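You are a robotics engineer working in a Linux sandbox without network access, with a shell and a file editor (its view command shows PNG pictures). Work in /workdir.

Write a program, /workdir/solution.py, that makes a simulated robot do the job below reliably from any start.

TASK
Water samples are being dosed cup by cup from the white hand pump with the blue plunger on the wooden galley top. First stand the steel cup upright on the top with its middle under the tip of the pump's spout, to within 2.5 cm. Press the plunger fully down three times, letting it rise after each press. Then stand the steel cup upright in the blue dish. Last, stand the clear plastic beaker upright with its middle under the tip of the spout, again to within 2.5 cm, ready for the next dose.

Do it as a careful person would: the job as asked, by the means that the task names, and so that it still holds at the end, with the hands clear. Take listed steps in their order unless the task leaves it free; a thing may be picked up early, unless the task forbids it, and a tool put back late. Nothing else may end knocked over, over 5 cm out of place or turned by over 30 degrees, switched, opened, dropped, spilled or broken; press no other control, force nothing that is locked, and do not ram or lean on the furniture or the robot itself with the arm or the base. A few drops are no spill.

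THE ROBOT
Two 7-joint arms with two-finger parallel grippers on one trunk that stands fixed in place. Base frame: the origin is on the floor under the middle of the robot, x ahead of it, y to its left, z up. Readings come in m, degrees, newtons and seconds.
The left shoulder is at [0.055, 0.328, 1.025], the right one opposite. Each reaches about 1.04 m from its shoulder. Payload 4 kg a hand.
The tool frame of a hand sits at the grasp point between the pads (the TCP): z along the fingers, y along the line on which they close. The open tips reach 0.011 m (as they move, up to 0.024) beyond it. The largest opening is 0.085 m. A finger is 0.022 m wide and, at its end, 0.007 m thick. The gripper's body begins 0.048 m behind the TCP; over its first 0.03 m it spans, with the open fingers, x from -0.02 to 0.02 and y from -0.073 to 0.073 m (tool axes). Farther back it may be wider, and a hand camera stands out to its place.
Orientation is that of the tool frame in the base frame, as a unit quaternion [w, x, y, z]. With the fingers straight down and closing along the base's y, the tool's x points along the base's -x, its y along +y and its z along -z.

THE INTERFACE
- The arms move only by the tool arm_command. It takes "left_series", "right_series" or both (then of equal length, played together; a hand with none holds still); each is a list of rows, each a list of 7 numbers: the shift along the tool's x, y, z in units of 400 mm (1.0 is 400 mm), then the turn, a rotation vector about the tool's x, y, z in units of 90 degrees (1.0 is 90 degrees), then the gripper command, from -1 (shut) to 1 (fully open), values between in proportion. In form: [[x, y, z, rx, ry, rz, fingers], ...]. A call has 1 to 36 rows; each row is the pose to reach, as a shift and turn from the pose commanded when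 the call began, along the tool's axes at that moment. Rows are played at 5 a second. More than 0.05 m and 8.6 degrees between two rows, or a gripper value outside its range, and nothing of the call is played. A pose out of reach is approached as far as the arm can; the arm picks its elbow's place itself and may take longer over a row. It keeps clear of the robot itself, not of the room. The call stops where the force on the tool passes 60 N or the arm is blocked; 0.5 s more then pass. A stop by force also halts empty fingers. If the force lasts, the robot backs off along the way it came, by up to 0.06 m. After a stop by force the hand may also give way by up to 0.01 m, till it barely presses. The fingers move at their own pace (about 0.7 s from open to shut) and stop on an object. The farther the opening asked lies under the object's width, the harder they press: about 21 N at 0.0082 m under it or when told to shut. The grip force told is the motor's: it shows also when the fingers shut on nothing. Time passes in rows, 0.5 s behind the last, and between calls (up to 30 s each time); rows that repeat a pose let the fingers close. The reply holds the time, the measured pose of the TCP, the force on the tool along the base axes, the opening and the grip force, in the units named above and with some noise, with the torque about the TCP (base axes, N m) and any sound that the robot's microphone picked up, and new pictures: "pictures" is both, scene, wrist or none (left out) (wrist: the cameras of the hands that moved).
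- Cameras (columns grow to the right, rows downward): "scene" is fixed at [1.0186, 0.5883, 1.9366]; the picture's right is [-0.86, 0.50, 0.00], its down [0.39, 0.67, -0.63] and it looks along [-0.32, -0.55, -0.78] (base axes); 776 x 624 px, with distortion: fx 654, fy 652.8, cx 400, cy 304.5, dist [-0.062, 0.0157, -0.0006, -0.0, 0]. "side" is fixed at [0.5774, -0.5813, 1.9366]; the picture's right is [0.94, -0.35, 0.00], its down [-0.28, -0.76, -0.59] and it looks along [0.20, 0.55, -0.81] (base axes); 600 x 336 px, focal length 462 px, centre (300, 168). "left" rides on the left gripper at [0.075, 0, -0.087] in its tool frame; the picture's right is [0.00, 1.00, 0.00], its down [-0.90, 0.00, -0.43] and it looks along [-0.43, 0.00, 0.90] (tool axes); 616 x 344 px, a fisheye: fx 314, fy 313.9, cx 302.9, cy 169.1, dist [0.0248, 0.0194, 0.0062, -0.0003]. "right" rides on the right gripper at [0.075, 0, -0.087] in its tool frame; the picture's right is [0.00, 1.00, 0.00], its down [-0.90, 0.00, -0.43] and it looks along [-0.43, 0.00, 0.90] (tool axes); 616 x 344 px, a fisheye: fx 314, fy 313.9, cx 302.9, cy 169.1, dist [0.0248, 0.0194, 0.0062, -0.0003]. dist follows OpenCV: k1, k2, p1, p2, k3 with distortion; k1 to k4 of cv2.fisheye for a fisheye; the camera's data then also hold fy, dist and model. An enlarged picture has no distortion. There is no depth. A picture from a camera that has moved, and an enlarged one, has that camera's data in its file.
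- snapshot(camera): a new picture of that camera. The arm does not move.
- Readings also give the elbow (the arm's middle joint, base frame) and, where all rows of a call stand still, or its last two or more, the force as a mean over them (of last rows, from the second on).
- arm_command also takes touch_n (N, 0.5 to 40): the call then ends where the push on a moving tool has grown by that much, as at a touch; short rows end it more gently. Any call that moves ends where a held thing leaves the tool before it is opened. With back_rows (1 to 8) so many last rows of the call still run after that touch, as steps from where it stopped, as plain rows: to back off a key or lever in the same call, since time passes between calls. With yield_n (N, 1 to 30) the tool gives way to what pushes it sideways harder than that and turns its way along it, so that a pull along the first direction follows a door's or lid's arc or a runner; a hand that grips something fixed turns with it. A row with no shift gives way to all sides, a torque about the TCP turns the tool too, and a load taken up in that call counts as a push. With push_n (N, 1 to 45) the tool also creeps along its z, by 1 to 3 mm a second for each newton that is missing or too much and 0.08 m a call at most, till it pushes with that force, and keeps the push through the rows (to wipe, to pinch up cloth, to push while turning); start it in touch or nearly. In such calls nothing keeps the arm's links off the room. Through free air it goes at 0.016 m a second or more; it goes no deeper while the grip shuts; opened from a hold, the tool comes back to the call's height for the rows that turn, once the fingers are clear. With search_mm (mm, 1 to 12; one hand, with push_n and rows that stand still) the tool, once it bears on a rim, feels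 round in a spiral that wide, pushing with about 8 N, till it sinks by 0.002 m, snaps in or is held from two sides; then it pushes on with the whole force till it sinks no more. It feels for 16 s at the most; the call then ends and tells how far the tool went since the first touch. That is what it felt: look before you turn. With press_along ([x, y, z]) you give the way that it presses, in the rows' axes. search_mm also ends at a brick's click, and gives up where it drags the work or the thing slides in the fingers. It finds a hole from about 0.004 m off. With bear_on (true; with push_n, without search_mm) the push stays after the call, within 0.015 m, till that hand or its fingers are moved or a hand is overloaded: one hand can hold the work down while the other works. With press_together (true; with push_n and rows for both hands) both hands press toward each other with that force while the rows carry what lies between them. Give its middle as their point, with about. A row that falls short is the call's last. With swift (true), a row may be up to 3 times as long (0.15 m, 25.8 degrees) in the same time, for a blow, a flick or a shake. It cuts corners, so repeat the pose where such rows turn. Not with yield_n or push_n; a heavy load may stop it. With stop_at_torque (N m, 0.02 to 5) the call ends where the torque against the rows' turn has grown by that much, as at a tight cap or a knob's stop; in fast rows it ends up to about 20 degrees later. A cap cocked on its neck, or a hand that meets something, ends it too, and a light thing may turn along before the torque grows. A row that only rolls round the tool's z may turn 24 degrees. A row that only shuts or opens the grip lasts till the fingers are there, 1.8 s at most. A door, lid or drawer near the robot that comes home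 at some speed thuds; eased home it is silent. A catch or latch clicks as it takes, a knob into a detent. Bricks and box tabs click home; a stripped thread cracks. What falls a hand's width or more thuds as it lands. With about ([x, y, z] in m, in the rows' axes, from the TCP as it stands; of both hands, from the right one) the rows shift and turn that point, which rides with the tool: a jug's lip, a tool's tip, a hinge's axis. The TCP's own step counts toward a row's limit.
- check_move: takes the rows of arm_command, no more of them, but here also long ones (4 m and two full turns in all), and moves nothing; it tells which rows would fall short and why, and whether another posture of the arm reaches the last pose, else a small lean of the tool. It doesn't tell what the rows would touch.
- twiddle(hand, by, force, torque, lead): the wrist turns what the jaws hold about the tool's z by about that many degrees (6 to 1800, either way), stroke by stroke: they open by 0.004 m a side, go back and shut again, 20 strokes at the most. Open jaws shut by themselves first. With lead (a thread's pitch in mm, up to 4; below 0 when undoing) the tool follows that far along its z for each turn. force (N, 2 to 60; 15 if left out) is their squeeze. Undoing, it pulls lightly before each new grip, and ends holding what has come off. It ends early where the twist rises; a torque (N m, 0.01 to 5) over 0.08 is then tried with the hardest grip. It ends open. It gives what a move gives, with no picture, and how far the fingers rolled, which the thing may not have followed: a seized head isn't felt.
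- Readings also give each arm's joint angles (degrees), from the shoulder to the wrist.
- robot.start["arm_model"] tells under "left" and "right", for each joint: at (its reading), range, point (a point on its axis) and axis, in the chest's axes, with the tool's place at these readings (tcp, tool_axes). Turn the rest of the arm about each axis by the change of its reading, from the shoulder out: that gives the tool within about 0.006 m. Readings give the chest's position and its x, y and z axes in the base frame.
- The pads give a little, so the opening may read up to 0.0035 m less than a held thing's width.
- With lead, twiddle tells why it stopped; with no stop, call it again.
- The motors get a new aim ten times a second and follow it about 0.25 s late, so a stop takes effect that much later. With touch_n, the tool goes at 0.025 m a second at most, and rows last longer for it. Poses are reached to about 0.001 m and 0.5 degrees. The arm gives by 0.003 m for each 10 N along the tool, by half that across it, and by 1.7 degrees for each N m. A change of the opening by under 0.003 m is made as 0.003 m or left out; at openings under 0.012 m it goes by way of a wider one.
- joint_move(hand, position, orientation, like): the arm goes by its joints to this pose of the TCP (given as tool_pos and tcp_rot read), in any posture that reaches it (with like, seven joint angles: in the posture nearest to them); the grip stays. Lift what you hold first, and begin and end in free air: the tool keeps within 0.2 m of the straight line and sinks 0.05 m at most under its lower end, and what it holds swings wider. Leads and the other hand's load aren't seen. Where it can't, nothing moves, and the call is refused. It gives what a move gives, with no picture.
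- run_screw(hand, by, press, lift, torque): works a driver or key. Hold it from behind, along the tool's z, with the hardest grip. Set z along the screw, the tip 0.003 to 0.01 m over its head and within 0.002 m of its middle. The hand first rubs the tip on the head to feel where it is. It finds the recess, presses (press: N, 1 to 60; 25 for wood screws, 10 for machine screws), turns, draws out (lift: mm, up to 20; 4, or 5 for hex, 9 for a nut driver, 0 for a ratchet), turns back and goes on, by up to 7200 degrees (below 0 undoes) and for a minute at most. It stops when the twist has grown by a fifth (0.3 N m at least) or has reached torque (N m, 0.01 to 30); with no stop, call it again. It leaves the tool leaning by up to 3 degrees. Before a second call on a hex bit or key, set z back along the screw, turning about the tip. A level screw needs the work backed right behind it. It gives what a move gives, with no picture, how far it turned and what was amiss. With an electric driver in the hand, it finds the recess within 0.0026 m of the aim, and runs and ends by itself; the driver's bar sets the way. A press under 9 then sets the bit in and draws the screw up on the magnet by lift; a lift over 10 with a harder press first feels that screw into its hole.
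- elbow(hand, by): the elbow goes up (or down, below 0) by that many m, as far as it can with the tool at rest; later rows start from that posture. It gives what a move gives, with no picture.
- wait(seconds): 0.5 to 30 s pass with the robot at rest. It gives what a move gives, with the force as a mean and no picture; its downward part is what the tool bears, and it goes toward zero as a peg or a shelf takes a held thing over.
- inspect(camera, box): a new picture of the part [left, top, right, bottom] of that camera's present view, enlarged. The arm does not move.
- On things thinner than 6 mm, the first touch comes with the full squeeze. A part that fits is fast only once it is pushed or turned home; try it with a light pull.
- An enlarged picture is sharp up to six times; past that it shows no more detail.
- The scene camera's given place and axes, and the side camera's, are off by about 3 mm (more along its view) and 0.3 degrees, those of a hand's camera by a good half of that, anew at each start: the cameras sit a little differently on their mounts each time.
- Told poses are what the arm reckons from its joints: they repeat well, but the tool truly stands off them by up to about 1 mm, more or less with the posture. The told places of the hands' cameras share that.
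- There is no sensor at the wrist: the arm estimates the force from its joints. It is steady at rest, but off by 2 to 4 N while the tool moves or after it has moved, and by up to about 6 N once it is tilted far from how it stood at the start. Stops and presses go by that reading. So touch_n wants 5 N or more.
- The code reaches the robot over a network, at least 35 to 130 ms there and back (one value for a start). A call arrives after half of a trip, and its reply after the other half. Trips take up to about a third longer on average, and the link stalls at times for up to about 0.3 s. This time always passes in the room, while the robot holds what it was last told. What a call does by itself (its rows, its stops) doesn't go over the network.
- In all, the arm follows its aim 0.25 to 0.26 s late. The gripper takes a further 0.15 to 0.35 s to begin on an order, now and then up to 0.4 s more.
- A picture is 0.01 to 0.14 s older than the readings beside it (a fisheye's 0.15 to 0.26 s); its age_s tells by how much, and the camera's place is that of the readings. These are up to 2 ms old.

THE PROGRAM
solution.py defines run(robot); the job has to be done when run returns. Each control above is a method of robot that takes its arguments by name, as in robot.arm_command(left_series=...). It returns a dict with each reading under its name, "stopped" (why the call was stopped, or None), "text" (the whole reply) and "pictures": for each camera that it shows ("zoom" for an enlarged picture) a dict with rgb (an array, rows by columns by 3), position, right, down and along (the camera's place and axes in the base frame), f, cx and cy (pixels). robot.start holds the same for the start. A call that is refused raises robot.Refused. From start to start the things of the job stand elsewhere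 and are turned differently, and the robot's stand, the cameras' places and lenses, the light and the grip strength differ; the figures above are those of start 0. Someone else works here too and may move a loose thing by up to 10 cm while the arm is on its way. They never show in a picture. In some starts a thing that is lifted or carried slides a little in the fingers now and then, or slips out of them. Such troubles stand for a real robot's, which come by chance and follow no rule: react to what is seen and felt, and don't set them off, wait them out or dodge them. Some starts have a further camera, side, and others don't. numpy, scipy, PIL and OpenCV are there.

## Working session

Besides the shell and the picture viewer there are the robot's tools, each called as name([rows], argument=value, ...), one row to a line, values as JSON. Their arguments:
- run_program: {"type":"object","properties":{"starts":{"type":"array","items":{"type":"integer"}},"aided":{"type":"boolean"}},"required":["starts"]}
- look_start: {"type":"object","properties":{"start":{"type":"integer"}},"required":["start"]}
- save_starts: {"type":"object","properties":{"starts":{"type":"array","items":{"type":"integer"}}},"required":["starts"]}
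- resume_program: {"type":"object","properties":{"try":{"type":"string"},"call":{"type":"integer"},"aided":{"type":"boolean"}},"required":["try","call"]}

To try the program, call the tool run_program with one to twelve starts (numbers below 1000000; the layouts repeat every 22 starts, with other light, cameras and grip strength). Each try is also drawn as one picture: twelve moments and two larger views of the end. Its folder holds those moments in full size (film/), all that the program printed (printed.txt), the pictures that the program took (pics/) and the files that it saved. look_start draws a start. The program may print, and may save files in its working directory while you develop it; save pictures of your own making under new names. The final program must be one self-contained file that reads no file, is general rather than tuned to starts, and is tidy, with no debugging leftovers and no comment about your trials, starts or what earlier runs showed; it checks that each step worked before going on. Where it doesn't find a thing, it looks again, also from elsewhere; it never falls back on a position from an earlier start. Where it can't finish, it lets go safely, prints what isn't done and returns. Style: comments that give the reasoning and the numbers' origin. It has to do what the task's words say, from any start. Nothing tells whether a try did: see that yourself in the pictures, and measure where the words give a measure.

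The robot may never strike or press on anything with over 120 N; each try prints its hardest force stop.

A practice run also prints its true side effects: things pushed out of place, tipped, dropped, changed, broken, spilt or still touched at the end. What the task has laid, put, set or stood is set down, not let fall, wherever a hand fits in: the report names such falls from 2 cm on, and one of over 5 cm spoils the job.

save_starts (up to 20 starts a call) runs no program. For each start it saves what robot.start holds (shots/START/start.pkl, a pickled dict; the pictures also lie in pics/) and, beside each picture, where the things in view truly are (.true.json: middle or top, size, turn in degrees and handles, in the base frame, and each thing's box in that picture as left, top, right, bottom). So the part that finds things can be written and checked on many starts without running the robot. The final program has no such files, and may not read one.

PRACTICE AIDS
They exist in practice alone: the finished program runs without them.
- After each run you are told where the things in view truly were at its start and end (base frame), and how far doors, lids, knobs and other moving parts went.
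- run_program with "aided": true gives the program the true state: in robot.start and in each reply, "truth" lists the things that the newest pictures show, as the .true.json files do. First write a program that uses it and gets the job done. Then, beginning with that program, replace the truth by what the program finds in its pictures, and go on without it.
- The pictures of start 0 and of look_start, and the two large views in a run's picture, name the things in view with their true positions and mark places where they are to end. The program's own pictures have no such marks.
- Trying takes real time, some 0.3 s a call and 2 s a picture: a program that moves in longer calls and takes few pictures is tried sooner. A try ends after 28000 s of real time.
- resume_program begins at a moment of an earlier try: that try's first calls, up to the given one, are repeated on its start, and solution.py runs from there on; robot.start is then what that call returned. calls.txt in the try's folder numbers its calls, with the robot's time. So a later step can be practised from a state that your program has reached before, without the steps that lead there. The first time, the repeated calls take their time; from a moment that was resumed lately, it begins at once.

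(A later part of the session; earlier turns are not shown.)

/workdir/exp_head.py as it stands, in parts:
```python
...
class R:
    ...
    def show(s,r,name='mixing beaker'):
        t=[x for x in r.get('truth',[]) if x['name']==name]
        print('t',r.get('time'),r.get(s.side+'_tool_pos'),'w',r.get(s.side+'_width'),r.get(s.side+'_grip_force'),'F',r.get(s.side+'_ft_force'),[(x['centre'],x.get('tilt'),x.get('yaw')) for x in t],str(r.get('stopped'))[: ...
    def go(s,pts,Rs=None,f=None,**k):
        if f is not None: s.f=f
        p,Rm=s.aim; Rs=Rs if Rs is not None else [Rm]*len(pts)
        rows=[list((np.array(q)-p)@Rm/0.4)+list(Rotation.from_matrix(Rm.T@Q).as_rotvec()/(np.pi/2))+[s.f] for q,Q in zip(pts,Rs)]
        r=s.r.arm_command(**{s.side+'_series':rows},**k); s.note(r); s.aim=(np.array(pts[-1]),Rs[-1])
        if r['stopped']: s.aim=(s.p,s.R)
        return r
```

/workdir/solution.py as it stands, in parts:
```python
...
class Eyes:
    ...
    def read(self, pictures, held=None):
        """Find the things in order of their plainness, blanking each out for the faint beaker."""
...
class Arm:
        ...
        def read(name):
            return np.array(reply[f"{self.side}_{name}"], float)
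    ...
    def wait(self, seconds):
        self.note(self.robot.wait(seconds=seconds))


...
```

run_program(starts=[124,125,126,127,128,129,130,131,132,133,134,135])

```text
start 124: the program ran to its end; ended at 257 s after 234 calls; force stops 0; side effects: none; picture: runs/016_start124/film.png
truly, at the start (base frame, m): steel cup middle [0.638, -0.146, 0.94], turned 84.0 degrees; galley top top [0.78, 0.02, 0.9], turned -90.0 degrees; galley pump plunger middle [0.96, -0.3, 1.084], slid to -0.0 (shut 0.0, open 0.03); weighing dish middle [0.822, 0.23, 0.917], turned 119.0 degrees; mixing beaker middle [0.732, -0.287, 0.938], turned 159.0 degrees; filter cleaning crank middle [0.443, -0.568, 1.125], turned to 0.0 degrees (shut 0.0, open 360.0)
truly, at the end (base frame, m): steel cup middle [0.823, 0.23, 0.944], turned 102.0 degrees; galley top top [0.78, 0.02, 0.9], turned -90.0 degrees; galley pump plunger middle [0.96, -0.3, 1.084], slid to -0.0 (shut 0.0, open 0.03); weighing dish middle [0.822, 0.23, 0.917], turned 119.0 degrees; mixing beaker middle [0.862, -0.298, 0.938], turned 150.0 degrees; cross screwdriver middle [0.776, -0.514, 0.955], turned -176.0 degrees; filter cleaning crank middle [0.443, -0.568, 1.125], turned to 0.0 degrees (shut 0.0, open 360.0); spanner middle [0.807, -0.61, 0.944], turned 175.0 degrees
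truly, parts that move: galley pump plunger slides from 0 (shut) to 30 (open) mm: -0 at the start, -0 to 30 on the way, -0 at the end; filter cleaning crank turns from 0 (shut) to 360 (open) degrees: 0 at the start, 0 to 0 on the way, 0 at the end; cutlery drawer slides from 0 (shut) to 320 (open) mm: 0 at the start, 0 to 0 on the way, 0 at the end; galley side flap turns from 0 (shut) to 90 (open) degrees: -0 at the start, -0 to -0 on the way, -0 at the end
Done: the dosed cup stands in the dish and the beaker under the spout.
robot time 256.9 looks 47

start 125: the program ran to its end; ended at 259 s after 219 calls; force stops 0; side effects: none; picture: runs/016_start125/film.png
truly, at the start (base frame, m): steel cup middle [0.683, -0.179, 0.94], turned 175.0 degrees; galley top top [0.78, 0.02, 0.9], turned -90.0 degrees; galley pump plunger middle [0.96, -0.3, 1.084], slid to -0.0 (shut 0.0, open 0.03); weighing dish middle [0.827, 0.151, 0.917], turned -157.0 degrees; mixing beaker middle [0.587, -0.29, 0.938], turned -161.0 degrees; filter cleaning crank middle [0.443, -0.568, 1.125], turned to 0.0 degrees (shut 0.0, open 360.0); dust extractor start button middle [-0.02, -0.494, 1.11], slid to -0.0 (shut 0.0, open 0.005)
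truly, at the end (base frame, m): steel cup middle [0.826, 0.151, 0.944], turned -133.0 degrees; galley top top [0.78, 0.02, 0.9], turned -90.0 degrees; galley pump plunger middle [0.96, -0.3, 1.084], slid to -0.0 (shut 0.0, open 0.03); weighing dish middle [0.827, 0.151, 0.917], turned -157.0 degrees; mixing beaker middle [0.86, -0.301, 0.938], turned -154.0 degrees; cross screwdriver middle [0.776, -0.514, 0.955], turned -176.0 degrees; filter cleaning crank middle [0.443, -0.568, 1.125], turned to 0.0 degrees (shut 0.0, open 360.0); spanner middle [0.807, -0.61, 0.944], turned 175.0 degrees
truly, parts that move: galley pump plunger slides from 0 (shut) to 30 (open) mm: -0 at the start, -0 to 30 on the way, -0 at the end; filter cleaning crank turns from 0 (shut) to 360 (open) degrees: 0 at the start, 0 to 0 on the way, 0 at the end; dust extractor start button slides from 0 (shut) to 5 (open) mm: -0 at the start, -0 to -0 on the way, -0 at the end; dust extractor stop button slides from 0 (shut) to 5 (open) mm: -0 at the start, -0 to -0 on the way, -0 at the end; cutlery drawer slides from 0 (shut) to 320 (open) mm: 0 at the start, 0 to 0 on the way, 0 at the end; galley side flap turns from 0 (shut) to 90 (open) degrees: -0 at the start, -0 to -0 on the way, -0 at the end
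Planning anew: the steel cup has slid in the fingers.
Done: the dosed cup stands in the dish and the beaker under the spout.
robot time 259.2 looks 45

start 126: the program ran to its end; ended at 399 s after 321 calls; force stops 0; side effects: none; picture: runs/016_start126/film.png
truly, at the start (base frame, m): steel cup middle [0.883, 0.192, 0.94], turned 2.0 degrees; galley top top [0.78, 0.02, 0.9], turned -90.0 degrees; galley pump plunger middle [0.96, -0.3, 1.084], slid to -0.0 (shut 0.0, open 0.03); weighing dish middle [0.719, 0.245, 0.917], turned -104.0 degrees; mixing beaker middle [0.866, -0.151, 0.938], turned -118.0 degrees; filter cleaning crank middle [0.443, -0.568, 1.125], turned to 0.0 degrees (shut 0.0, open 360.0)
truly, at the end (base frame, m): steel cup middle [0.721, 0.249, 0.944], turned 0.0 degrees; galley top top [0.78, 0.02, 0.9], turned -90.0 degrees; galley pump plunger middle [0.96, -0.3, 1.084], slid to -0.0 (shut 0.0, open 0.03); weighing dish middle [0.719, 0.245, 0.917], turned -104.0 degrees; mixing beaker middle [0.854, -0.3, 0.938], turned -127.0 degrees; cross screwdriver middle [0.776, -0.514, 0.955], turned -176.0 degrees; filter cleaning crank middle [0.443, -0.568, 1.125], turned to 0.0 degrees (shut 0.0, open 360.0); spanner middle [0.807, -0.61, 0.944], turned 175.0 degrees; tape measure middle [0.696, -0.692, 0.973], turned 175.0 degrees
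truly, parts that move: galley pump plunger slides from 0 (shut) to 30 (open) mm: -0 at the start, -0 to 30 on the way, -0 at the end; filter cleaning crank turns from 0 (shut) to 360 (open) degrees: 0 at the start, 0 to 0 on the way, 0 at the end; cutlery drawer slides from 0 (shut) to 320 (open) mm: 0 at the start, 0 to 0 on the way, 0 at the end; galley side flap turns from 0 (shut) to 90 (open) degrees: -0 at the start, -0 to -0 on the way, -0 at the end
Planning anew: the steel cup has slid in the fingers.
Planning anew: the steel cup has slid in the fingers.
Planning anew: the steel cup has slid in the fingers.
Planning anew: the steel cup has slid in the fingers.
Done: the dosed cup stands in the dish and the beaker under the spout.
robot time 398.7 looks 65

start 127: the program ran to its end; ended at 218 s after 179 calls; force stops 0; side effects: none; picture: runs/016_start127/film.png
truly, at the start (base frame, m): steel cup middle [0.663, -0.052, 0.94], turned -157.0 degrees; galley top top [0.78, 0.02, 0.9], turned -90.0 degrees; galley pump plunger middle [0.96, -0.3, 1.084], slid to -0.0 (shut 0.0, open 0.03); weighing dish middle [0.788, 0.123, 0.917], turned -4.0 degrees; mixing beaker middle [0.711, -0.231, 0.938], turned 106.0 degrees; filter cleaning crank middle [0.443, -0.568, 1.125], turned to 0.0 degrees (shut 0.0, open 360.0); dust extractor start button middle [-0.02, -0.494, 1.11], slid to -0.0 (shut 0.0, open 0.005)
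truly, at the end (base frame, m): steel cup middle [0.794, 0.124, 0.944], turned -179.0 degrees; galley top top [0.78, 0.02, 0.9], turned -90.0 degrees; galley pump plunger middle [0.96, -0.3, 1.084], slid to -0.0 (shut 0.0, open 0.03); weighing dish middle [0.788, 0.123, 0.917], turned -4.0 degrees; mixing beaker middle [0.861, -0.3, 0.938], turned 99.0 degrees; cross screwdriver middle [0.776, -0.514, 0.955], turned -176.0 degrees; filter cleaning crank middle [0.443, -0.568, 1.125], turned to 0.0 degrees (shut 0.0, open 360.0); spanner middle [0.807, -0.61, 0.944], turned 175.0 degrees
truly, parts that move: galley pump plunger slides from 0 (shut) to 30 (open) mm: -0 at the start, -0 to 30 on the way, -0 at the end; filter cleaning crank turns from 0 (shut) to 360 (open) degrees: 0 at the start, 0 to 0 on the way, 0 at the end; dust extractor start button slides from 0 (shut) to 5 (open) mm: -0 at the start, -0 to -0 on the way, -0 at the end; cutlery drawer slides from 0 (shut) to 320 (open) mm: 0 at the start, 0 to 0 on the way, 0 at the end; galley side flap turns from 0 (shut) to 90 (open) degrees: -0 at the start, -0 to -0 on the way, -0 at the end
Done: the dosed cup stands in the dish and the beaker under the spout.
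robot time 217.6 looks 35

start 128: the program ran to its end; ended at 234 s after 193 calls; force stops 0; side effects: none; picture: runs/016_start128/film.png
truly, at the start (base frame, m): steel cup middle [0.836, -0.1, 0.94], turned 141.0 degrees; galley top top [0.78, 0.02, 0.9], turned -90.0 degrees; galley pump plunger middle [0.96, -0.3, 1.084], slid to -0.0 (shut 0.0, open 0.03); weighing dish middle [0.88, 0.071, 0.917], turned -147.0 degrees; mixing beaker middle [0.585, -0.304, 0.938], turned -8.0 degrees; filter cleaning crank middle [0.443, -0.568, 1.125], turned to 0.0 degrees (shut 0.0, open 360.0); dust extractor start button middle [-0.02, -0.494, 1.11], slid to -0.0 (shut 0.0, open 0.005)
truly, at the end (base frame, m): steel cup middle [0.881, 0.074, 0.944], turned 154.0 degrees; galley top top [0.78, 0.02, 0.9], turned -90.0 degrees; galley pump plunger middle [0.96, -0.3, 1.084], slid to -0.0 (shut 0.0, open 0.03); weighing dish middle [0.88, 0.071, 0.917], turned -147.0 degrees; mixing beaker middle [0.863, -0.301, 0.938], turned 2.0 degrees; cross screwdriver middle [0.776, -0.514, 0.955], turned -176.0 degrees; filter cleaning crank middle [0.443, -0.568, 1.125], turned to 0.0 degrees (shut 0.0, open 360.0); spanner middle [0.807, -0.61, 0.944], turned 175.0 degrees
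truly, parts that move: galley pump plunger slides from 0 (shut) to 30 (open) mm: -0 at the start, -0 to 30 on the way, -0 at the end; filter cleaning crank turns from 0 (shut) to 360 (open) degrees: 0 at the start, 0 to 0 on the way, 0 at the end; dust extractor start button slides from 0 (shut) to 5 (open) mm: -0 at the start, -0 to -0 on the way, -0 at the end; cutlery drawer slides from 0 (shut) to 320 (open) mm: 0 at the start, 0 to 0 on the way, 0 at the end
Planning anew: the steel cup isn't to be seen from here.
Done: the dosed cup stands in the dish and the beaker under the spout.
robot time 233.6 looks 39

start 129: the program ran to its end; ended at 320 s after 268 calls; force stops 0; side effects: beaker tipped; picture: runs/016_start129/film.png
truly, at the start (base frame, m): steel cup middle [0.665, -0.017, 0.94], turned -91.0 degrees; galley top top [0.78, 0.02, 0.9], turned -90.0 degrees; galley pump plunger middle [0.96, -0.3, 1.084], slid to -0.0 (shut 0.0, open 0.03); weighing dish middle [0.844, 0.204, 0.917], turned -38.0 degrees; mixing beaker middle [0.784, -0.037, 0.938], turned -102.0 degrees; filter cleaning crank middle [0.443, -0.568, 1.125], turned to 0.0 degrees (shut 0.0, open 360.0)
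truly, at the end (base frame, m): steel cup middle [0.85, 0.205, 0.944], turned -114.0 degrees; galley top top [0.78, 0.02, 0.9], turned -90.0 degrees; galley pump plunger middle [0.96, -0.3, 1.084], slid to -0.0 (shut 0.0, open 0.03); weighing dish middle [0.844, 0.204, 0.917], turned -38.0 degrees; mixing beaker middle [1.0, -0.205, 0.935], turned -68.0 degrees; cross screwdriver middle [0.776, -0.514, 0.955], turned -176.0 degrees
truly, parts that move: galley pump plunger slides from 0 (shut) to 30 (open) mm: -0 at the start, -0 to 30 on the way, -0 at the end; filter cleaning crank turns from 0 (shut) to 360 (open) degrees: 0 at the start, 0 to 0 on the way, 0 at the end; cutlery drawer slides from 0 (shut) to 320 (open) mm: 0 at the start, 0 to 0 on the way, 0 at the end; galley side flap turns from 0 (shut) to 90 (open) degrees: -0 at the start, -0 to -0 on the way, -0 at the end
Planning anew: the steel cup has slid in the fingers.
Planning anew: stopped in row 9 (right hand): the held thing left the tool; the commanded pose is now the measured one.
Planning anew: the fingers shut to 0.050 m, not on the clear beaker.
Stopping, since there is no clear way to take the clear beaker to the pump.
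Not done: stand the beaker under the spout
robot time 319.8 looks 54

start 130: the program ran to its end; ended at 305 s after 279 calls; force stops 0; side effects: none; picture: runs/016_start130/film.png
truly, at the start (base frame, m): steel cup middle [0.686, -0.105, 0.94], turned -14.0 degrees; galley top top [0.78, 0.02, 0.9], turned -90.0 degrees; galley pump plunger middle [0.96, -0.3, 1.084], slid to -0.0 (shut 0.0, open 0.03); weighing dish middle [0.911, 0.172, 0.917], turned -87.0 degrees; mixing beaker middle [0.805, -0.143, 0.938], turned -70.0 degrees; filter cleaning crank middle [0.443, -0.568, 1.125], turned to 0.0 degrees (shut 0.0, open 360.0); dust extractor start button middle [-0.02, -0.494, 1.11], slid to -0.0 (shut 0.0, open 0.005)
truly, at the end (base frame, m): steel cup middle [0.914, 0.174, 0.944], turned -15.0 degrees; galley top top [0.78, 0.02, 0.9], turned -90.0 degrees; galley pump plunger middle [0.96, -0.3, 1.084], slid to -0.0 (shut 0.0, open 0.03); weighing dish middle [0.911, 0.172, 0.917], turned -87.0 degrees; mixing beaker middle [0.862, -0.302, 0.938], turned -86.0 degrees; cross screwdriver middle [0.776, -0.514, 0.955], turned -176.0 degrees; filter cleaning crank middle [0.443, -0.568, 1.125], turned to 0.0 degrees (shut 0.0, open 360.0); spanner middle [0.807, -0.61, 0.944], turned 175.0 degrees
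truly, parts that move: galley pump plunger slides from 0 (shut) to 30 (open) mm: -0 at the start, -0 to 30 on the way, -0 at the end; filter cleaning crank turns from 0 (shut) to 360 (open) degrees: 0 at the start, 0 to 0 on the way, 0 at the end; dust extractor start button slides from 0 (shut) to 5 (open) mm: -0 at the start, -0 to -0 on the way, -0 at the end; cutlery drawer slides from 0 (shut) to 320 (open) mm: 0 at the start, 0 to 0 on the way, 0 at the end; galley side flap turns from 0 (shut) to 90 (open) degrees: -0 at the start, -0 to -0 on the way, -0 at the end
Done: the dosed cup stands in the dish and the beaker under the spout.
robot time 304.8 looks 57

start 131: the program ran to its end; ended at 226 s after 192 calls; force stops 0; side effects: none; picture: runs/016_start131/film.png
truly, at the start (base frame, m): steel cup middle [0.656, -0.24, 0.94], turned 13.0 degrees; galley top top [0.78, 0.02, 0.9], turned -90.0 degrees; galley pump plunger middle [0.96, -0.3, 1.084], slid to -0.0 (shut 0.0, open 0.03); weighing dish middle [0.658, 0.172, 0.917], turned -53.0 degrees; mixing beaker middle [0.66, -0.342, 0.938], turned -90.0 degrees; filter cleaning crank middle [0.443, -0.568, 1.125], turned to 0.0 degrees (shut 0.0, open 360.0); dust extractor start button middle [-0.02, -0.494, 1.11], slid to -0.0 (shut 0.0, open 0.005)
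truly, at the end (base frame, m): steel cup middle [0.656, 0.171, 0.944], turned 75.0 degrees; galley top top [0.78, 0.02, 0.9], turned -90.0 degrees; galley pump plunger middle [0.96, -0.3, 1.084], slid to -0.0 (shut 0.0, open 0.03); weighing dish middle [0.658, 0.172, 0.917], turned -53.0 degrees; mixing beaker middle [0.86, -0.301, 0.938], turned -77.0 degrees; cross screwdriver middle [0.776, -0.514, 0.955], turned -176.0 degrees; filter cleaning crank middle [0.443, -0.568, 1.125], turned to 0.0 degrees (shut 0.0, open 360.0); spanner middle [0.807, -0.61, 0.944], turned 175.0 degrees
truly, parts that move: galley pump plunger slides from 0 (shut) to 30 (open) mm: -0 at the start, -0 to 30 on the way, -0 at the end; filter cleaning crank turns from 0 (shut) to 360 (open) degrees: 0 at the start, 0 to 0 on the way, 0 at the end; dust extractor start button slides from 0 (shut) to 5 (open) mm: -0 at the start, -0 to -0 on the way, -0 at the end; cutlery drawer slides from 0 (shut) to 320 (open) mm: 0 at the start, 0 to 0 on the way, 0 at the end; galley side flap turns from 0 (shut) to 90 (open) degrees: -0 at the start, -0 to -0 on the way, -0 at the end
Done: the dosed cup stands in the dish and the beaker under the spout.
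robot time 225.8 looks 38

start 132: the program ran to its end; ended at 256 s after 220 calls; force stops 0; side effects: none; picture: runs/016_start132/film.png
truly, at the start (base frame, m): steel cup middle [0.862, 0.055, 0.94], turned -42.0 degrees; galley top top [0.78, 0.07, 0.9], turned -90.0 degrees; galley pump plunger middle [0.96, -0.25, 1.084], slid to -0.0 (shut 0.0, open 0.03); weighing dish middle [0.708, 0.257, 0.917], turned -115.0 degrees; mixing beaker middle [0.611, 0.057, 0.938], turned -175.0 degrees; filter cleaning crank middle [0.443, -0.518, 1.125], turned to 0.0 degrees (shut 0.0, open 360.0)
truly, at the end (base frame, m): steel cup middle [0.712, 0.257, 0.944], turned -22.0 degrees; galley top top [0.78, 0.07, 0.9], turned -90.0 degrees; galley pump plunger middle [0.96, -0.25, 1.084], slid to -0.0 (shut 0.0, open 0.03); weighing dish middle [0.708, 0.257, 0.917], turned -115.0 degrees; mixing beaker middle [0.857, -0.249, 0.938], turned 135.0 degrees; cross screwdriver middle [0.776, -0.464, 0.955], turned -176.0 degrees; filter cleaning crank middle [0.443, -0.518, 1.125], turned to 0.0 degrees (shut 0.0, open 360.0); spanner middle [0.807, -0.56, 0.944], turned 175.0 degrees; tape measure middle [0.696, -0.642, 0.973], turned 175.0 degrees
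truly, parts that move: galley pump plunger slides from 0 (shut) to 30 (open) mm: -0 at the start, -0 to 30 on the way, -0 at the end; filter cleaning crank turns from 0 (shut) to 360 (open) degrees: 0 at the start, 0 to 0 on the way, 0 at the end; cutlery drawer slides from 0 (shut) to 320 (open) mm: 0 at the start, 0 to 0 on the way, 0 at the end; galley side flap turns from 0 (shut) to 90 (open) degrees: -0 at the start, -0 to -0 on the way, -0 at the end
Planning anew: the steel cup has slid in the fingers.
Done: the dosed cup stands in the dish and the beaker under the spout.
robot time 255.9 looks 44

start 133: the program ran to its end; ended at 225 s after 188 calls; force stops 0; side effects: none; picture: runs/016_start133/film.png
truly, at the start (base frame, m): steel cup middle [0.492, -0.612, 0.94], turned 7.0 degrees; galley top top [0.566, -0.537, 0.9], turned -135.0 degrees; galley pump plunger middle [0.467, -0.891, 1.084], slid to -0.0 (shut 0.0, open 0.03); weighing dish middle [0.616, -0.235, 0.917], turned -64.0 degrees; mixing beaker middle [0.257, -0.683, 0.938], turned 31.0 degrees; filter cleaning crank middle [-0.088, -0.715, 1.125], turned to 0.0 degrees (shut 0.0, open 360.0); cross screwdriver middle [0.185, -0.913, 0.955], turned 139.0 degrees; spanner middle [0.139, -1.002, 0.944], turned 130.0 degrees; tape measure middle [0.003, -0.981, 0.973], turned 130.0 degrees
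truly, at the end (base frame, m): steel cup middle [0.622, -0.235, 0.944], turned 50.0 degrees; galley top top [0.566, -0.537, 0.9], turned -135.0 degrees; galley pump plunger middle [0.467, -0.891, 1.084], slid to -0.0 (shut 0.0, open 0.03); weighing dish middle [0.616, -0.235, 0.917], turned -64.0 degrees; mixing beaker middle [0.396, -0.822, 0.938], turned 47.0 degrees; cross screwdriver middle [0.185, -0.913, 0.955], turned 139.0 degrees
truly, parts that move: galley pump plunger slides from 0 (shut) to 30 (open) mm: -0 at the start, -0 to 30 on the way, -0 at the end; filter cleaning crank turns from 0 (shut) to 360 (open) degrees: 0 at the start, 0 to 0 on the way, 0 at the end; cutlery drawer slides from 0 (shut) to 320 (open) mm: 0 at the start, 0 to 0 on the way, 0 at the end; galley side flap turns from 0 (shut) to 90 (open) degrees: -0 at the start, -0 to -0 on the way, -0 at the end
Done: the dosed cup stands in the dish and the beaker under the spout.
robot time 224.8 looks 38

start 134: the program ran to its end; ended at 229 s after 197 calls; force stops 0; side effects: none; picture: runs/016_start134/film.png
truly, at the start (base frame, m): steel cup middle [0.663, 0.307, 0.94], turned -73.0 degrees; galley top top [0.537, 0.566, 0.9], turned -45.0 degrees; galley pump plunger middle [0.891, 0.467, 1.084], slid to -0.0 (shut 0.0, open 0.03); weighing dish middle [0.526, 0.611, 0.917], turned 112.0 degrees; mixing beaker middle [0.771, 0.576, 0.938], turned 173.0 degrees; dust extractor stop button middle [0.289, -0.409, 1.11], slid to -0.0 (shut 0.0, open 0.005); filter cleaning crank middle [0.715, -0.088, 1.125], turned to 0.0 degrees (shut 0.0, open 360.0)
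truly, at the end (base frame, m): steel cup middle [0.526, 0.614, 0.944], turned -18.0 degrees; galley top top [0.537, 0.566, 0.9], turned -45.0 degrees; galley pump plunger middle [0.891, 0.467, 1.084], slid to -0.0 (shut 0.0, open 0.03); weighing dish middle [0.526, 0.611, 0.917], turned 112.0 degrees; mixing beaker middle [0.824, 0.396, 0.938], turned -175.0 degrees; dust extractor start button middle [0.335, -0.363, 1.11], slid to -0.0 (shut 0.0, open 0.005); dust extractor stop button middle [0.289, -0.409, 1.11], slid to -0.0 (shut 0.0, open 0.005); cross screwdriver middle [0.913, 0.185, 0.955], turned -131.0 degrees; filter cleaning crank middle [0.715, -0.088, 1.125], turned to 0.0 degrees (shut 0.0, open 360.0)
truly, parts that move: galley pump plunger slides from 0 (shut) to 30 (open) mm: -0 at the start, -0 to 30 on the way, -0 at the end; dust extractor stop button slides from 0 (shut) to 5 (open) mm: -0 at the start, -0 to -0 on the way, -0 at the end; filter cleaning crank turns from 0 (shut) to 360 (open) degrees: 0 at the start, 0 to 0 on the way, 0 at the end; dust extractor start button slides from 0 (shut) to 5 (open) mm: -0 at the start, -0 to -0 on the way, -0 at the end; cutlery drawer slides from 0 (shut) to 320 (open) mm: 0 at the start, 0 to 0 on the way, 0 at the end
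Planning anew: the clear beaker has slid in the fingers.
Done: the dosed cup stands in the dish and the beaker under the spout.
robot time 229.1 looks 39

start 135: the program ran to its end; ended at 222 s after 202 calls; force stops 0; side effects: none; picture: runs/016_start135/film.png
truly, at the start (base frame, m): steel cup middle [0.632, -0.071, 0.94], turned 96.0 degrees; galley top top [0.78, 0.02, 0.9], turned -90.0 degrees; galley pump plunger middle [0.96, -0.3, 1.084], slid to -0.0 (shut 0.0, open 0.03); weighing dish middle [0.787, 0.266, 0.917], turned -64.0 degrees; mixing beaker middle [0.88, -0.011, 0.938], turned 68.0 degrees; filter cleaning crank middle [0.443, -0.568, 1.125], turned to 0.0 degrees (shut 0.0, open 360.0)
truly, at the end (base frame, m): steel cup middle [0.79, 0.27, 0.944], turned 110.0 degrees; galley top top [0.78, 0.02, 0.9], turned -90.0 degrees; galley pump plunger middle [0.96, -0.3, 1.084], slid to -0.0 (shut 0.0, open 0.03); weighing dish middle [0.787, 0.266, 0.917], turned -64.0 degrees; mixing beaker middle [0.86, -0.298, 0.938], turned 60.0 degrees; cross screwdriver middle [0.776, -0.514, 0.955], turned -176.0 degrees; filter cleaning crank middle [0.443, -0.568, 1.125], turned to 0.0 degrees (shut 0.0, open 360.0); spanner middle [0.807, -0.61, 0.944], turned 175.0 degrees; tape measure middle [0.696, -0.692, 0.973], turned 175.0 degrees
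truly, parts that move: galley pump plunger slides from 0 (shut) to 30 (open) mm: -0 at the start, -0 to 30 on the way, -0 at the end; filter cleaning crank turns from 0 (shut) to 360 (open) degrees: 0 at the start, 0 to 0 on the way, 0 at the end; cutlery drawer slides from 0 (shut) to 320 (open) mm: 0 at the start, 0 to 0 on the way, 0 at the end; galley side flap turns from 0 (shut) to 90 (open) degrees: -0 at the start, -0 to -0 on the way, -0 at the end
Done: the dosed cup stands in the dish and the beaker under the spout.
robot time 222.2 looks 41
```

```bash
cd /workdir; cut -c1-230 runs/016_start129/log.txt | tail -52; python - <<'E'
import pickle,numpy as np,cv2
ims=[]
for n in range(43,55):
    d=pickle.load(open(f'runs/016_start129/look{n:03d}.pkl','rb'))
    im=d['pics'][d['side']]['rgb'].copy(); cv2.putText(im,str(n),(5,25),0,0.8,(255,0,0),2); ims.append(im)
im=np.vstack([np.hstack(ims[i:i+3]) for i in (0,3,6,9)])
cv2.imwrite('v/a.png',im[...,::-1])
E
```

```text
== begin right [0.6687 -0.1083 1.1600 h32 d30.0] [0.7311 -0.0692 0.9865 h32 d30.0] [0.7788 -0.0393 0.9540 h32 d30.0] carry [0.7788 -0.0393 0.9660 h32 d30.0] [0.8161 -0.1703 0.9660 h17 d30.0] [0.8533 -0.3014 0.9660 h2 d30.0] [0.853
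 256.7 swing r [0.6684 -0.1086 1.1603 h32 d29.8] miss 0.0 F [-1.4 -0.5  2.8] w 0.0851 g 0 q [ 50  17  50 100 100 -33 -98]  
 257.5 play 1 r [0.6687 -0.1083 1.1600 h32 d30.0] miss 0.2 F [-1.5 -1.1  2.6] w 0.0851 g 0 q [ 49  17  49 100 100 -34 -98]  
 257.5 look #43 pump 0.955,-0.301 ri0.73 | dish 0.844,0.202 sc0.98 |  cup 0.847,0.205 sc0.96 | aker 0.783,-0.038 ri1.00
 257.5 aim_at [0.7810 -0.0388 0.9540 h32 d30.0]
 260.2 play 8 r [0.7145 -0.0804 1.0385 h32 d30.0] miss 0.8 F [-1.9 -0.5  2.1] w 0.0851 g 0 q [ 43  33  44 103  68 -37 -71]  
 260.2 look #44 pump 0.955,-0.301 ri0.28 | dish 0.844,0.202 - |  cup 0.847,0.205 ri0.99 | aker 0.783,-0.038 ri1.00
 260.2 aim_at [0.7811 -0.0389 0.9540 h32 d30.0]
 262.5 play 6 r [0.7334 -0.0688 0.9865 h32 d30.0] miss 0.9 F [-2.4 -1.3  0.9] w 0.0851 g 0 q [ 43  41  43 102  58 -40 -65]  
 262.5 look #45 pump 0.955,-0.301 - | dish 0.844,0.202 - |  cup 0.847,0.205 ri0.45 | aker 0.782,-0.038 ri0.96
 262.5 aim_at [0.7801 -0.0394 0.9540 h32 d30.0]
 266.0 play 12 r [0.7801 -0.0394 0.9540 h32 d30.0] miss 0.7 F [-2.5 -1.3  1.2] w 0.0851 g 0 q [ 40  49  41  92  57 -39 -69]  
 267.6 play 3 r [0.7802 -0.0388 0.9544 h32 d30.1] miss 0.5 F [-2.5 -1.   1.4] w 0.0767 g 33 q [ 41  49  41  92  57 -39 -69]  
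 268.9 play 3 r [0.7802 -0.0388 0.9544 h32 d30.1] miss 0.5 F [-2.6 -1.1  1.4] w 0.0767 g 20 q [ 41  49  41  92  57 -39 -69]  
 268.9 note_grip [ 0.0036 -0.0006 -0.0047]
 268.9 delivery [0.7802 -0.0388 0.9660 h32 d30.1] [0.8168 -0.1701 0.9660 h17 d30.1] [0.8533 -0.3014 0.9660 h2 d30.1] [0.8533 -0.3014 0.9540 h2 d30.1]
 272.1 play 11 r [0.7985 -0.1044 0.9660 h25 d30.1] miss 0.7 F [-2.5 -0.4  0.9] w 0.0756 g 18 q [ 38  48  42  93  57 -36 -70]  
 272.1 look #46 pump 0.955,-0.301 sc0.65 | dish 0.843,0.202 sc0.99 |  cup 0.847,0.205 sc0.96 | aker 0.800,-0.104 held
 276.1 play 9 r [0.8168 -0.1701 0.9660 h17 d30.1] miss 0.3 F [-3.1 -0.8  1.4] w 0.0756 g 18 q [ 35  48  44  93  55 -34 -72]  
 276.1 look #47 pump 0.955,-0.301 sc0.65 | dish 0.843,0.202 sc0.99 |  cup 0.847,0.205 sc0.96 | aker 0.819,-0.169 held
 279.8 play 9 r [0.8350 -0.2352 0.9671 h10 d30.2] miss 0.0 F [-1.5 -1.4  0.8] w 0.0711 g 0 q [ 32  49  45  92  54 -31 -75]  stopped in row 9 (right hand): the held thing left the tool; the commanded pose is now the
>>> Planning anew: stopped in row 9 (right hand): the held thing left the tool; the commanded pose is now the measured one.
 283.1 play 3 r [0.8350 -0.2352 0.9671 h10 d30.2] miss 0.3 F [-2.  -1.3  1. ] w 0.0848 g 0 q [ 32  49  45  92  54 -31 -75]  
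 285.6 play 9 r [0.7796 -0.2447 0.9998 h10 d30.2] miss 0.5 F [-1.7 -0.3  0.5] w 0.0851 g 0 q [ 35  41  48 102  55 -32 -70]  
 285.6 look #48 pump 0.955,-0.301 ri0.47 | dish 0.843,0.202 - |  cup 0.847,0.205 - | aker 0.916,-0.246 ri0.58
 289.6 play 15 r [0.6617 -0.2652 1.1600 h10 d30.2] miss 0.7 F [-1.4 -0.5  1.1] w 0.0851 g 0 q [  47    8   51  108  113  -16 -113]  
 289.6 look #49 pump 0.955,-0.301 ri0.65 | dish 0.843,0.202 sc0.99 |  cup 0.847,0.205 sc0.97 | aker 0.917,-0.246 ri0.70
== begin right [0.8076 -0.1713 1.1600 h-34 d30.0] [0.8684 -0.2129 0.9865 h-34 d30.0] [0.9149 -0.2447 0.9540 h-34 d30.0] carry [0.9149 -0.2447 1.0070 h-34 d30.0] [0.8951 -0.2302 1.0070 h-34 d30.0] [0.8951 -0.2302 0.9660 h-34 d30.0]
 296.5 swing r [0.8077 -0.1713 1.1603 h-34 d30.1] miss 0.0 F [ 1.4 -2.2  1.4] w 0.0851 g 0 q [ 37  45  18  47  43  62 -73]  
 297.3 play 1 r [0.8076 -0.1713 1.1600 h-34 d30.0] miss 0.2 F [ 1.3 -1.7  1.7] w 0.0848 g 0 q [ 37  45  18  47  43  63 -74]  
 297.3 look #50 pump 0.956,-0.296 ri0.77 | dish 0.844,0.202 sc0.98 |  cup 0.847,0.205 sc0.97 | aker 0.918,-0.239 ri0.59
 297.3 aim_at [0.9166 -0.2383 0.9540 h-34 d30.0]
 299.9 play 7 r [0.8519 -0.1940 1.0385 h-34 d30.0] miss 1.3 F [ 0.9 -1.3  0.6] w 0.0848 g 0 q [ 35  54  21  53  46  50 -84]  
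 299.9 look #51 pump 0.956,-0.296 ri0.52 | dish 0.844,0.202 - |  cup 0.847,0.205 - | aker 0.917,-0.239 ri0.65
 299.9 aim_at [0.9155 -0.2382 0.9540 h-34 d30.0]
 302.1 play 6 r [0.8690 -0.2064 0.9865 h-34 d30.0] miss 1.2 F [ 1.2 -0.6  0.8] w 0.0848 g 0 q [ 34  58  22  54  46  46 -87]  
 302.1 look #52 pump 0.956,-0.296 ri0.46 | dish 0.844,0.202 - |  cup 0.847,0.205 - | aker 0.917,-0.240 ri0.67
 302.1 aim_at [0.9154 -0.2389 0.9540 h-34 d30.0]
 305.6 play 12 r [0.9154 -0.2389 0.9540 h-34 d30.0] miss 1.6 F [1.  0.9 2.5] w 0.0851 g 1 q [ 27  65  21  44  44  44 -83]  
 307.6 play 3 r [0.9151 -0.2291 0.9616 h-33 d29.7] miss 0.0 F [0.3 1.4 2.4] w 0.0504 g 1 q [ 28  64  21  46  44  43 -84]  stopped in row 3 (right hand): the held thing left the tool; the commanded pose is now the
>>> Planning anew: the fingers shut to 0.050 m, not on the clear beaker.
 311.7 play 7 r [0.9151 -0.2291 0.9420 h-33 d29.7] miss 0.8 F [ 1.7 -1.3  1.2] w 0.0000 g 27 q [ 28  66  22  45  44  44 -84]  
 311.7 lower early -12.0
 313.9 play 3 r [0.9151 -0.2291 0.9420 h-33 d29.7] miss 1.1 F [ 1.7 -1.2  1.2] w 0.0848 g 0 q [ 28  66  22  45  44  44 -84]  
 316.3 play 9 r [0.8677 -0.1984 0.9742 h-33 d29.7] miss 0.8 F [ 0.4 -1.1  0. ] w 0.0848 g 0 q [ 35  59  24  55  46  44 -88]  
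 316.3 look #53 pump 0.956,-0.296 ri0.51 | dish 0.844,0.202 - |  cup 0.847,0.205 - | aker 0.917,-0.230 -
 319.8 play 12 r [0.7678 -0.1325 1.1600 h-33 d29.9] miss 1.2 F [ 0.7 -1.1  0.6] w 0.0848 g 0 q [ 45  42  22  53  43  63 -77]  
 319.8 look #54 pump 0.956,-0.296 ri0.78 | dish 0.844,0.202 sc0.98 |  cup 0.847,0.205 sc0.96 | aker 0.998,-0.214 ri0.68
 319.8 detour None
>>> Stopping, since there is no clear way to take the clear beaker to the pump.
>>> Not done: stand the beaker under the spout
>>> robot time 319.8 looks 54
```

View /workdir/v/a.png

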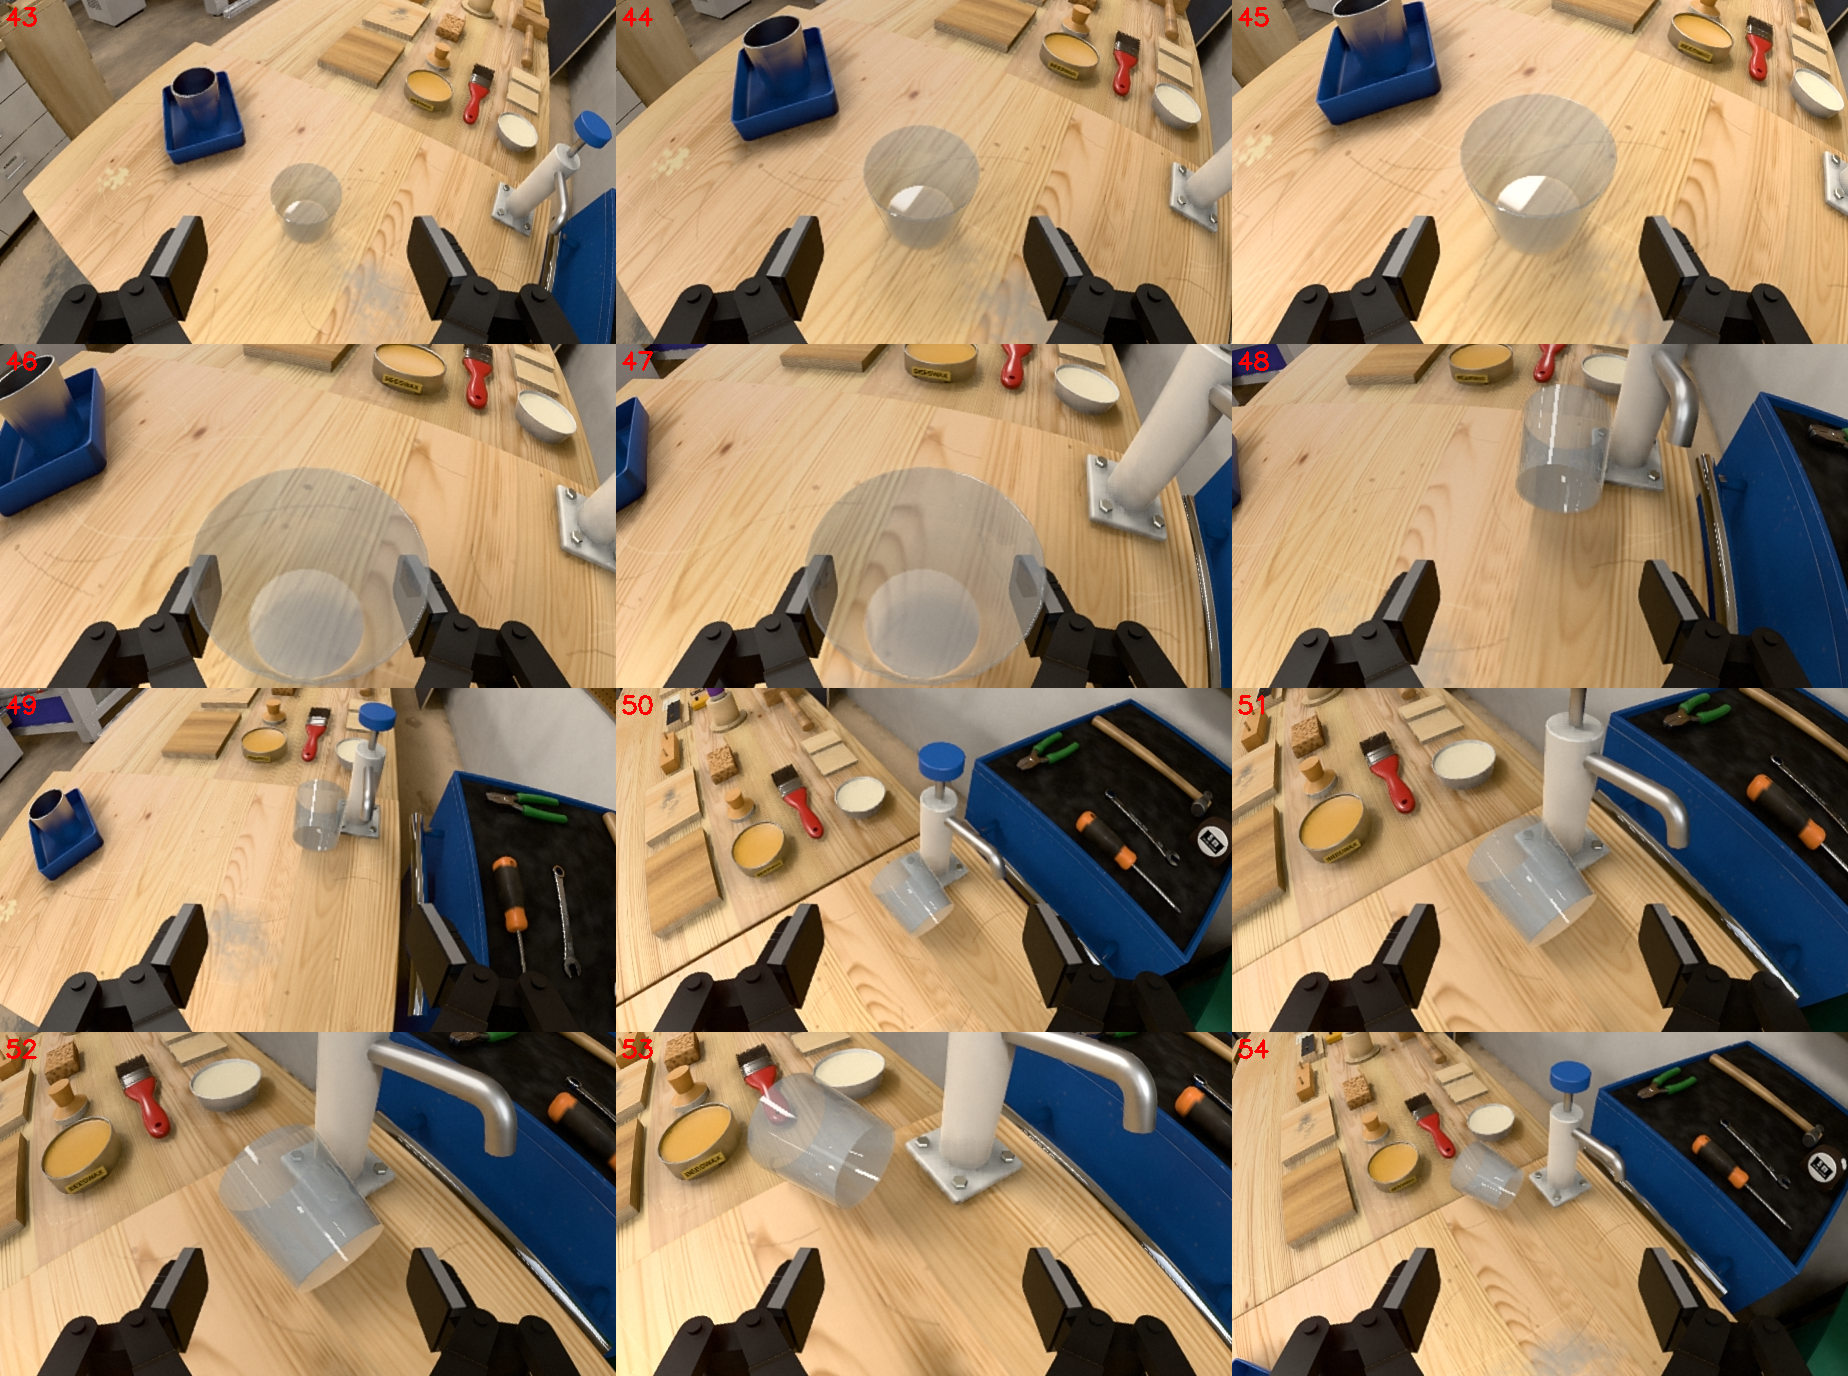

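```bash
cd /workdir; cat mkexp.py exp_head.py | head -80; awk 'NR>=196 && NR<=240' runs/016_start129/calls.txt | cut -c1-150; grep -l "left the tool" runs/*/log.txt runs/*/printed.txt
```

```text
import sys
v,under,lift,gx,gy=map(float,sys.argv[1:6]); name=sys.argv[6] if len(sys.argv)>6 else 'mixing beaker'
open('solution.py','w').write(open('exp_head.py').read()+f'''
def run(robot):
    v,under,lift,name={v},{under},{lift},{name!r}
    a=R(robot,'right'); w=a.last['right_width']; p0=a.p.copy()
    if under>0:
        r=a.go([p0]*3,f=(w-under)/0.085*2-1); a.show(r,name)
    up=np.r_[p0[:2],0.952+lift]; g=np.array([{gx},{gy},up[2]])
    r=a.go([(p0+up)/2,up]); a.show(r,name)
    n=int(np.linalg.norm(g-up)/(v/5)); pts=list(np.linspace(up,g,n+1)[1:])
    for k in range(0,n,36):
        r=a.go(pts[k:k+36],pictures='both'); a.show(r,name)
        if r['stopped']: break
    r=a.go([a.aim[0]]*3,pictures='both'); a.show(r,name)
    r=a.go([a.aim[0]]*6,f=1,pictures='both'); a.show(r,name)
''')
import numpy as np, pickle
from scipy.spatial.transform import Rotation
np.set_printoptions(precision=4,suppress=True,linewidth=170)
class R:
    def __init__(s,robot,side):
        s.r=robot; s.side=side; s.note(robot.wait(seconds=0.5) if side+'_tool_pos' not in robot.start else robot.start); s.aim=(s.p,s.R); s.f=-1
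    def note(s,r):
        s.last=r; s.p=np.array(r[s.side+'_tool_pos']); s.R=Rotation.from_quat(np.roll(r[s.side+'_tcp_rot'],-1)).as_matrix()
    def show(s,r,name='mixing beaker'):
        t=[x for x in r.get('truth',[]) if x['name']==name]
        print('t',r.get('time'),r.get(s.side+'_tool_pos'),'w',r.get(s.side+'_width'),r.get(s.side+'_grip_force'),'F',r.get(s.side+'_ft_force'),[(x['centre'],x.get('tilt'),x.get('yaw')) for x in t],str(r.get('stopped'))[:60],r.get('heard'))
    def go(s,pts,Rs=None,f=None,**k):
        if f is not None: s.f=f
        p,Rm=s.aim; Rs=Rs if Rs is not None else [Rm]*len(pts)
        rows=[list((np.array(q)-p)@Rm/0.4)+list(Rotation.from_matrix(Rm.T@Q).as_rotvec()/(np.pi/2))+[s.f] for q,Q in zip(pts,Rs)]
        r=s.r.arm_command(**{s.side+'_series':rows},**k); s.note(r); s.aim=(np.array(pts[-1]),Rs[-1])
        if r['stopped']: s.aim=(s.p,s.R)
        return r
196 230.0 s snapshot
197 230.1 s snapshot
198 230.2 s snapshot
199 231.4 s wait
200 234.0 s arm_command
201 234.1 s snapshot
202 234.2 s snapshot
203 234.3 s snapshot
204 235.6 s wait
205 240.5 s arm_command
206 241.8 s arm_command
207 244.2 s arm_command
208 244.3 s snapshot
209 247.7 s arm_command
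210 247.8 s snapshot
211 247.9 s snapshot
212 248.0 s snapshot
213 251.2 s joint_move
214 253.0 s joint_move
215 254.9 s joint_move
216 256.7 s joint_move
217 257.5 s arm_command
218 257.6 s snapshot
219 257.7 s snapshot
220 257.9 s snapshot
221 260.2 s arm_command
222 260.3 s snapshot
223 262.5 s arm_command
224 262.6 s snapshot
225 266.0 s arm_command
226 267.6 s arm_command
227 268.9 s arm_command
228 268.9 s snapshot
229 272.1 s arm_command
230 272.2 s snapshot
231 272.4 s snapshot
232 272.5 s snapshot
233 273.7 s wait
234 276.1 s arm_command
235 276.2 s snapshot
236 276.3 s snapshot
237 276.4 s snapshot
238 277.6 s wait
239 279.8 s arm_command
240 281.9 s wait
runs/015_start123/log.txt
runs/016_start129/log.txt
runs/007_start4/printed.txt
runs/007_start5/printed.txt
runs/009_start4/printed.txt
runs/015_start123/printed.txt
runs/016_start129/printed.txt
```

```bash
cd /workdir; cp solution.py old/solution_016.py; cat > mkexp2.py <<'E'
import sys
under,dz,dx,ddip,lift,v=map(float,sys.argv[1:7])
open('solution.py','w').write(open('exp_head.py').read()+f'''
def run(robot):
    under,dz,dx,ddip,lift,v,name={under},{dz},{dx},{ddip},{lift},{v},'mixing beaker'
    a=R(robot,'right'); a.f=1
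    head=a.R[:,2]*[1,1,0]; head/=np.linalg.norm(head)
    R0=a.R@Rotation.from_euler('y',-np.radians(ddip)).as_matrix(); p0=a.p+[0,0,dz]+dx*head
    if dz or dx or ddip:
        R1=a.R; p1=a.p; a.go([p1+(p0-p1)*k/6 for k in range(1,7)],[R1@Rotation.from_euler('y',-np.radians(ddip*k/6)).as_matrix() for k in range(1,7)])
    r=a.go([p0]*3,f=-1); w=r['right_width']; a.show(r,name)
    if under<0.05: r=a.go([p0]*3,f=(w-under)/0.085*2-1,pictures='wrist'); a.show(r,name)
    up=p0+[0,0,lift]; g=up+[0.073,-0.262,0]
    r=a.go([(p0+up)/2,up],pictures='wrist'); a.show(r,name)
    pts=np.linspace(up,g,5)
    for k in list(range(4))+[-1,-2,-3,-4]:
        s,e=(pts[k],pts[k+1]) if k>=0 else (pts[k],pts[k-1])
        n=int(np.linalg.norm(e-s)/(v/5)*1.57)
        r=a.go([s+(e-s)*(1-np.cos(np.pi*(i+1)/n))/2 for i in range(n)],pictures='wrist'); a.show(r,name)
        if r['stopped'] or r['right_grip_force']<3: break
        robot.wait(seconds=1)
    r=a.go([a.aim[0]]*3,pictures='both'); a.show(r,name)
    r=a.go([a.aim[0]]*6,f=1,pictures='both'); a.show(r,name)
''')
E
python mkexp2.py 0.004 0 0 0 0.012 0.06
```

```text
(no output)
```

resume_program(try="runs/016_start129", call=225, aided=true)

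```text
start 129: the program ran to its end; ended at 284 s after 10 calls; force stops 0; side effects: beaker tipped; picture: runs/017_start129/film.png
truly, at the start (base frame, m): steel cup middle [0.665, -0.017, 0.94], turned -91.0 degrees; galley top top [0.78, 0.02, 0.9], turned -90.0 degrees; galley pump plunger middle [0.96, -0.3, 1.084], slid to -0.0 (shut 0.0, open 0.03); weighing dish middle [0.844, 0.204, 0.917], turned -38.0 degrees; mixing beaker middle [0.784, -0.037, 0.938], turned -102.0 degrees; filter cleaning crank middle [0.443, -0.568, 1.125], turned to 0.0 degrees (shut 0.0, open 360.0)
truly, at the end (base frame, m): steel cup middle [0.85, 0.205, 0.944], turned -114.0 degrees; galley top top [0.78, 0.02, 0.9], turned -90.0 degrees; galley pump plunger middle [0.96, -0.3, 1.084], slid to -0.0 (shut 0.0, open 0.03); weighing dish middle [0.844, 0.204, 0.917], turned -38.0 degrees; mixing beaker middle [0.914, -0.204, 0.936], turned -69.0 degrees; cross screwdriver middle [0.776, -0.514, 0.955], turned -176.0 degrees; glue dish middle [1.17, -0.29, 0.872], turned -90.0 degrees; spanner middle [0.807, -0.61, 0.944], turned 175.0 degrees; wax tin middle [1.17, -0.09, 0.874], turned -90.0 degrees; pliers middle [1.026, -0.596, 0.948], turned 95.0 degrees; glue brush middle [1.25, -0.19, 0.868], turned 0.0 degrees
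truly, parts that move: galley pump plunger slides from 0 (shut) to 30 (open) mm: -0 at the start, -0 to 30 on the way, -0 at the end; filter cleaning crank turns from 0 (shut) to 360 (open) degrees: 0 at the start, 0 to 0 on the way, 0 at the end; cutlery drawer slides from 0 (shut) to 320 (open) mm: 0 at the start, 0 to 0 on the way, 0 at the end; galley side flap turns from 0 (shut) to 90 (open) degrees: -0 at the start, -0 to -0 on the way, -0 at the end
t 267.6 [0.78, -0.039, 0.9547] w 0.0767 32.7 F [-2.5, -1.0, 1.4] [([0.784, -0.037, 0.938], 0, -101.0)] None None
t 268.9 [0.78, -0.039, 0.9547] w 0.0767 20.5 F [-2.6, -1.1, 1.4] [([0.784, -0.037, 0.938], 0, -101.0)] None None
t 269.9 [0.78, -0.0389, 0.9666] w 0.0767 20.7 F [-3.4, 0.1, 0.6] [([0.784, -0.037, 0.95], 0, -101.0)] None None
t 272.1 [0.7984, -0.1048, 0.9667] w 0.0756 18.0 F [-3.3, -0.4, 0.8] [([0.803, -0.102, 0.952], 1, -99.0)] None None
t 275.9 [0.8169, -0.1704, 0.9667] w 0.0756 17.5 F [-3.7, -0.5, 1.8] [([0.821, -0.168, 0.952], 1, -99.0)] None None
t 280.0 [0.8348, -0.2361, 0.9668] w 0.0683 0.0 F [-2.3, -1.4, 1.1] [([0.904, -0.204, 0.939], 79, -71.0)] stopped in row 8 (right hand): the held thing left the tool; None
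t 281.2 [0.8348, -0.2361, 0.9668] w 0.0731 0.0 F [-2.2, -1.3, 1.1] [([0.914, -0.204, 0.936], 84, -69.0)] None None
t 283.6 [0.8348, -0.2361, 0.9668] w 0.0851 0.0 F [-2.2, -1.3, 1.1] [([0.914, -0.204, 0.936], 84, -69.0)] None None
```

```bash
cd /workdir; python mkexp2.py 0.0005 0 0 0 0.012 0.06
```

```text
(no output)
```

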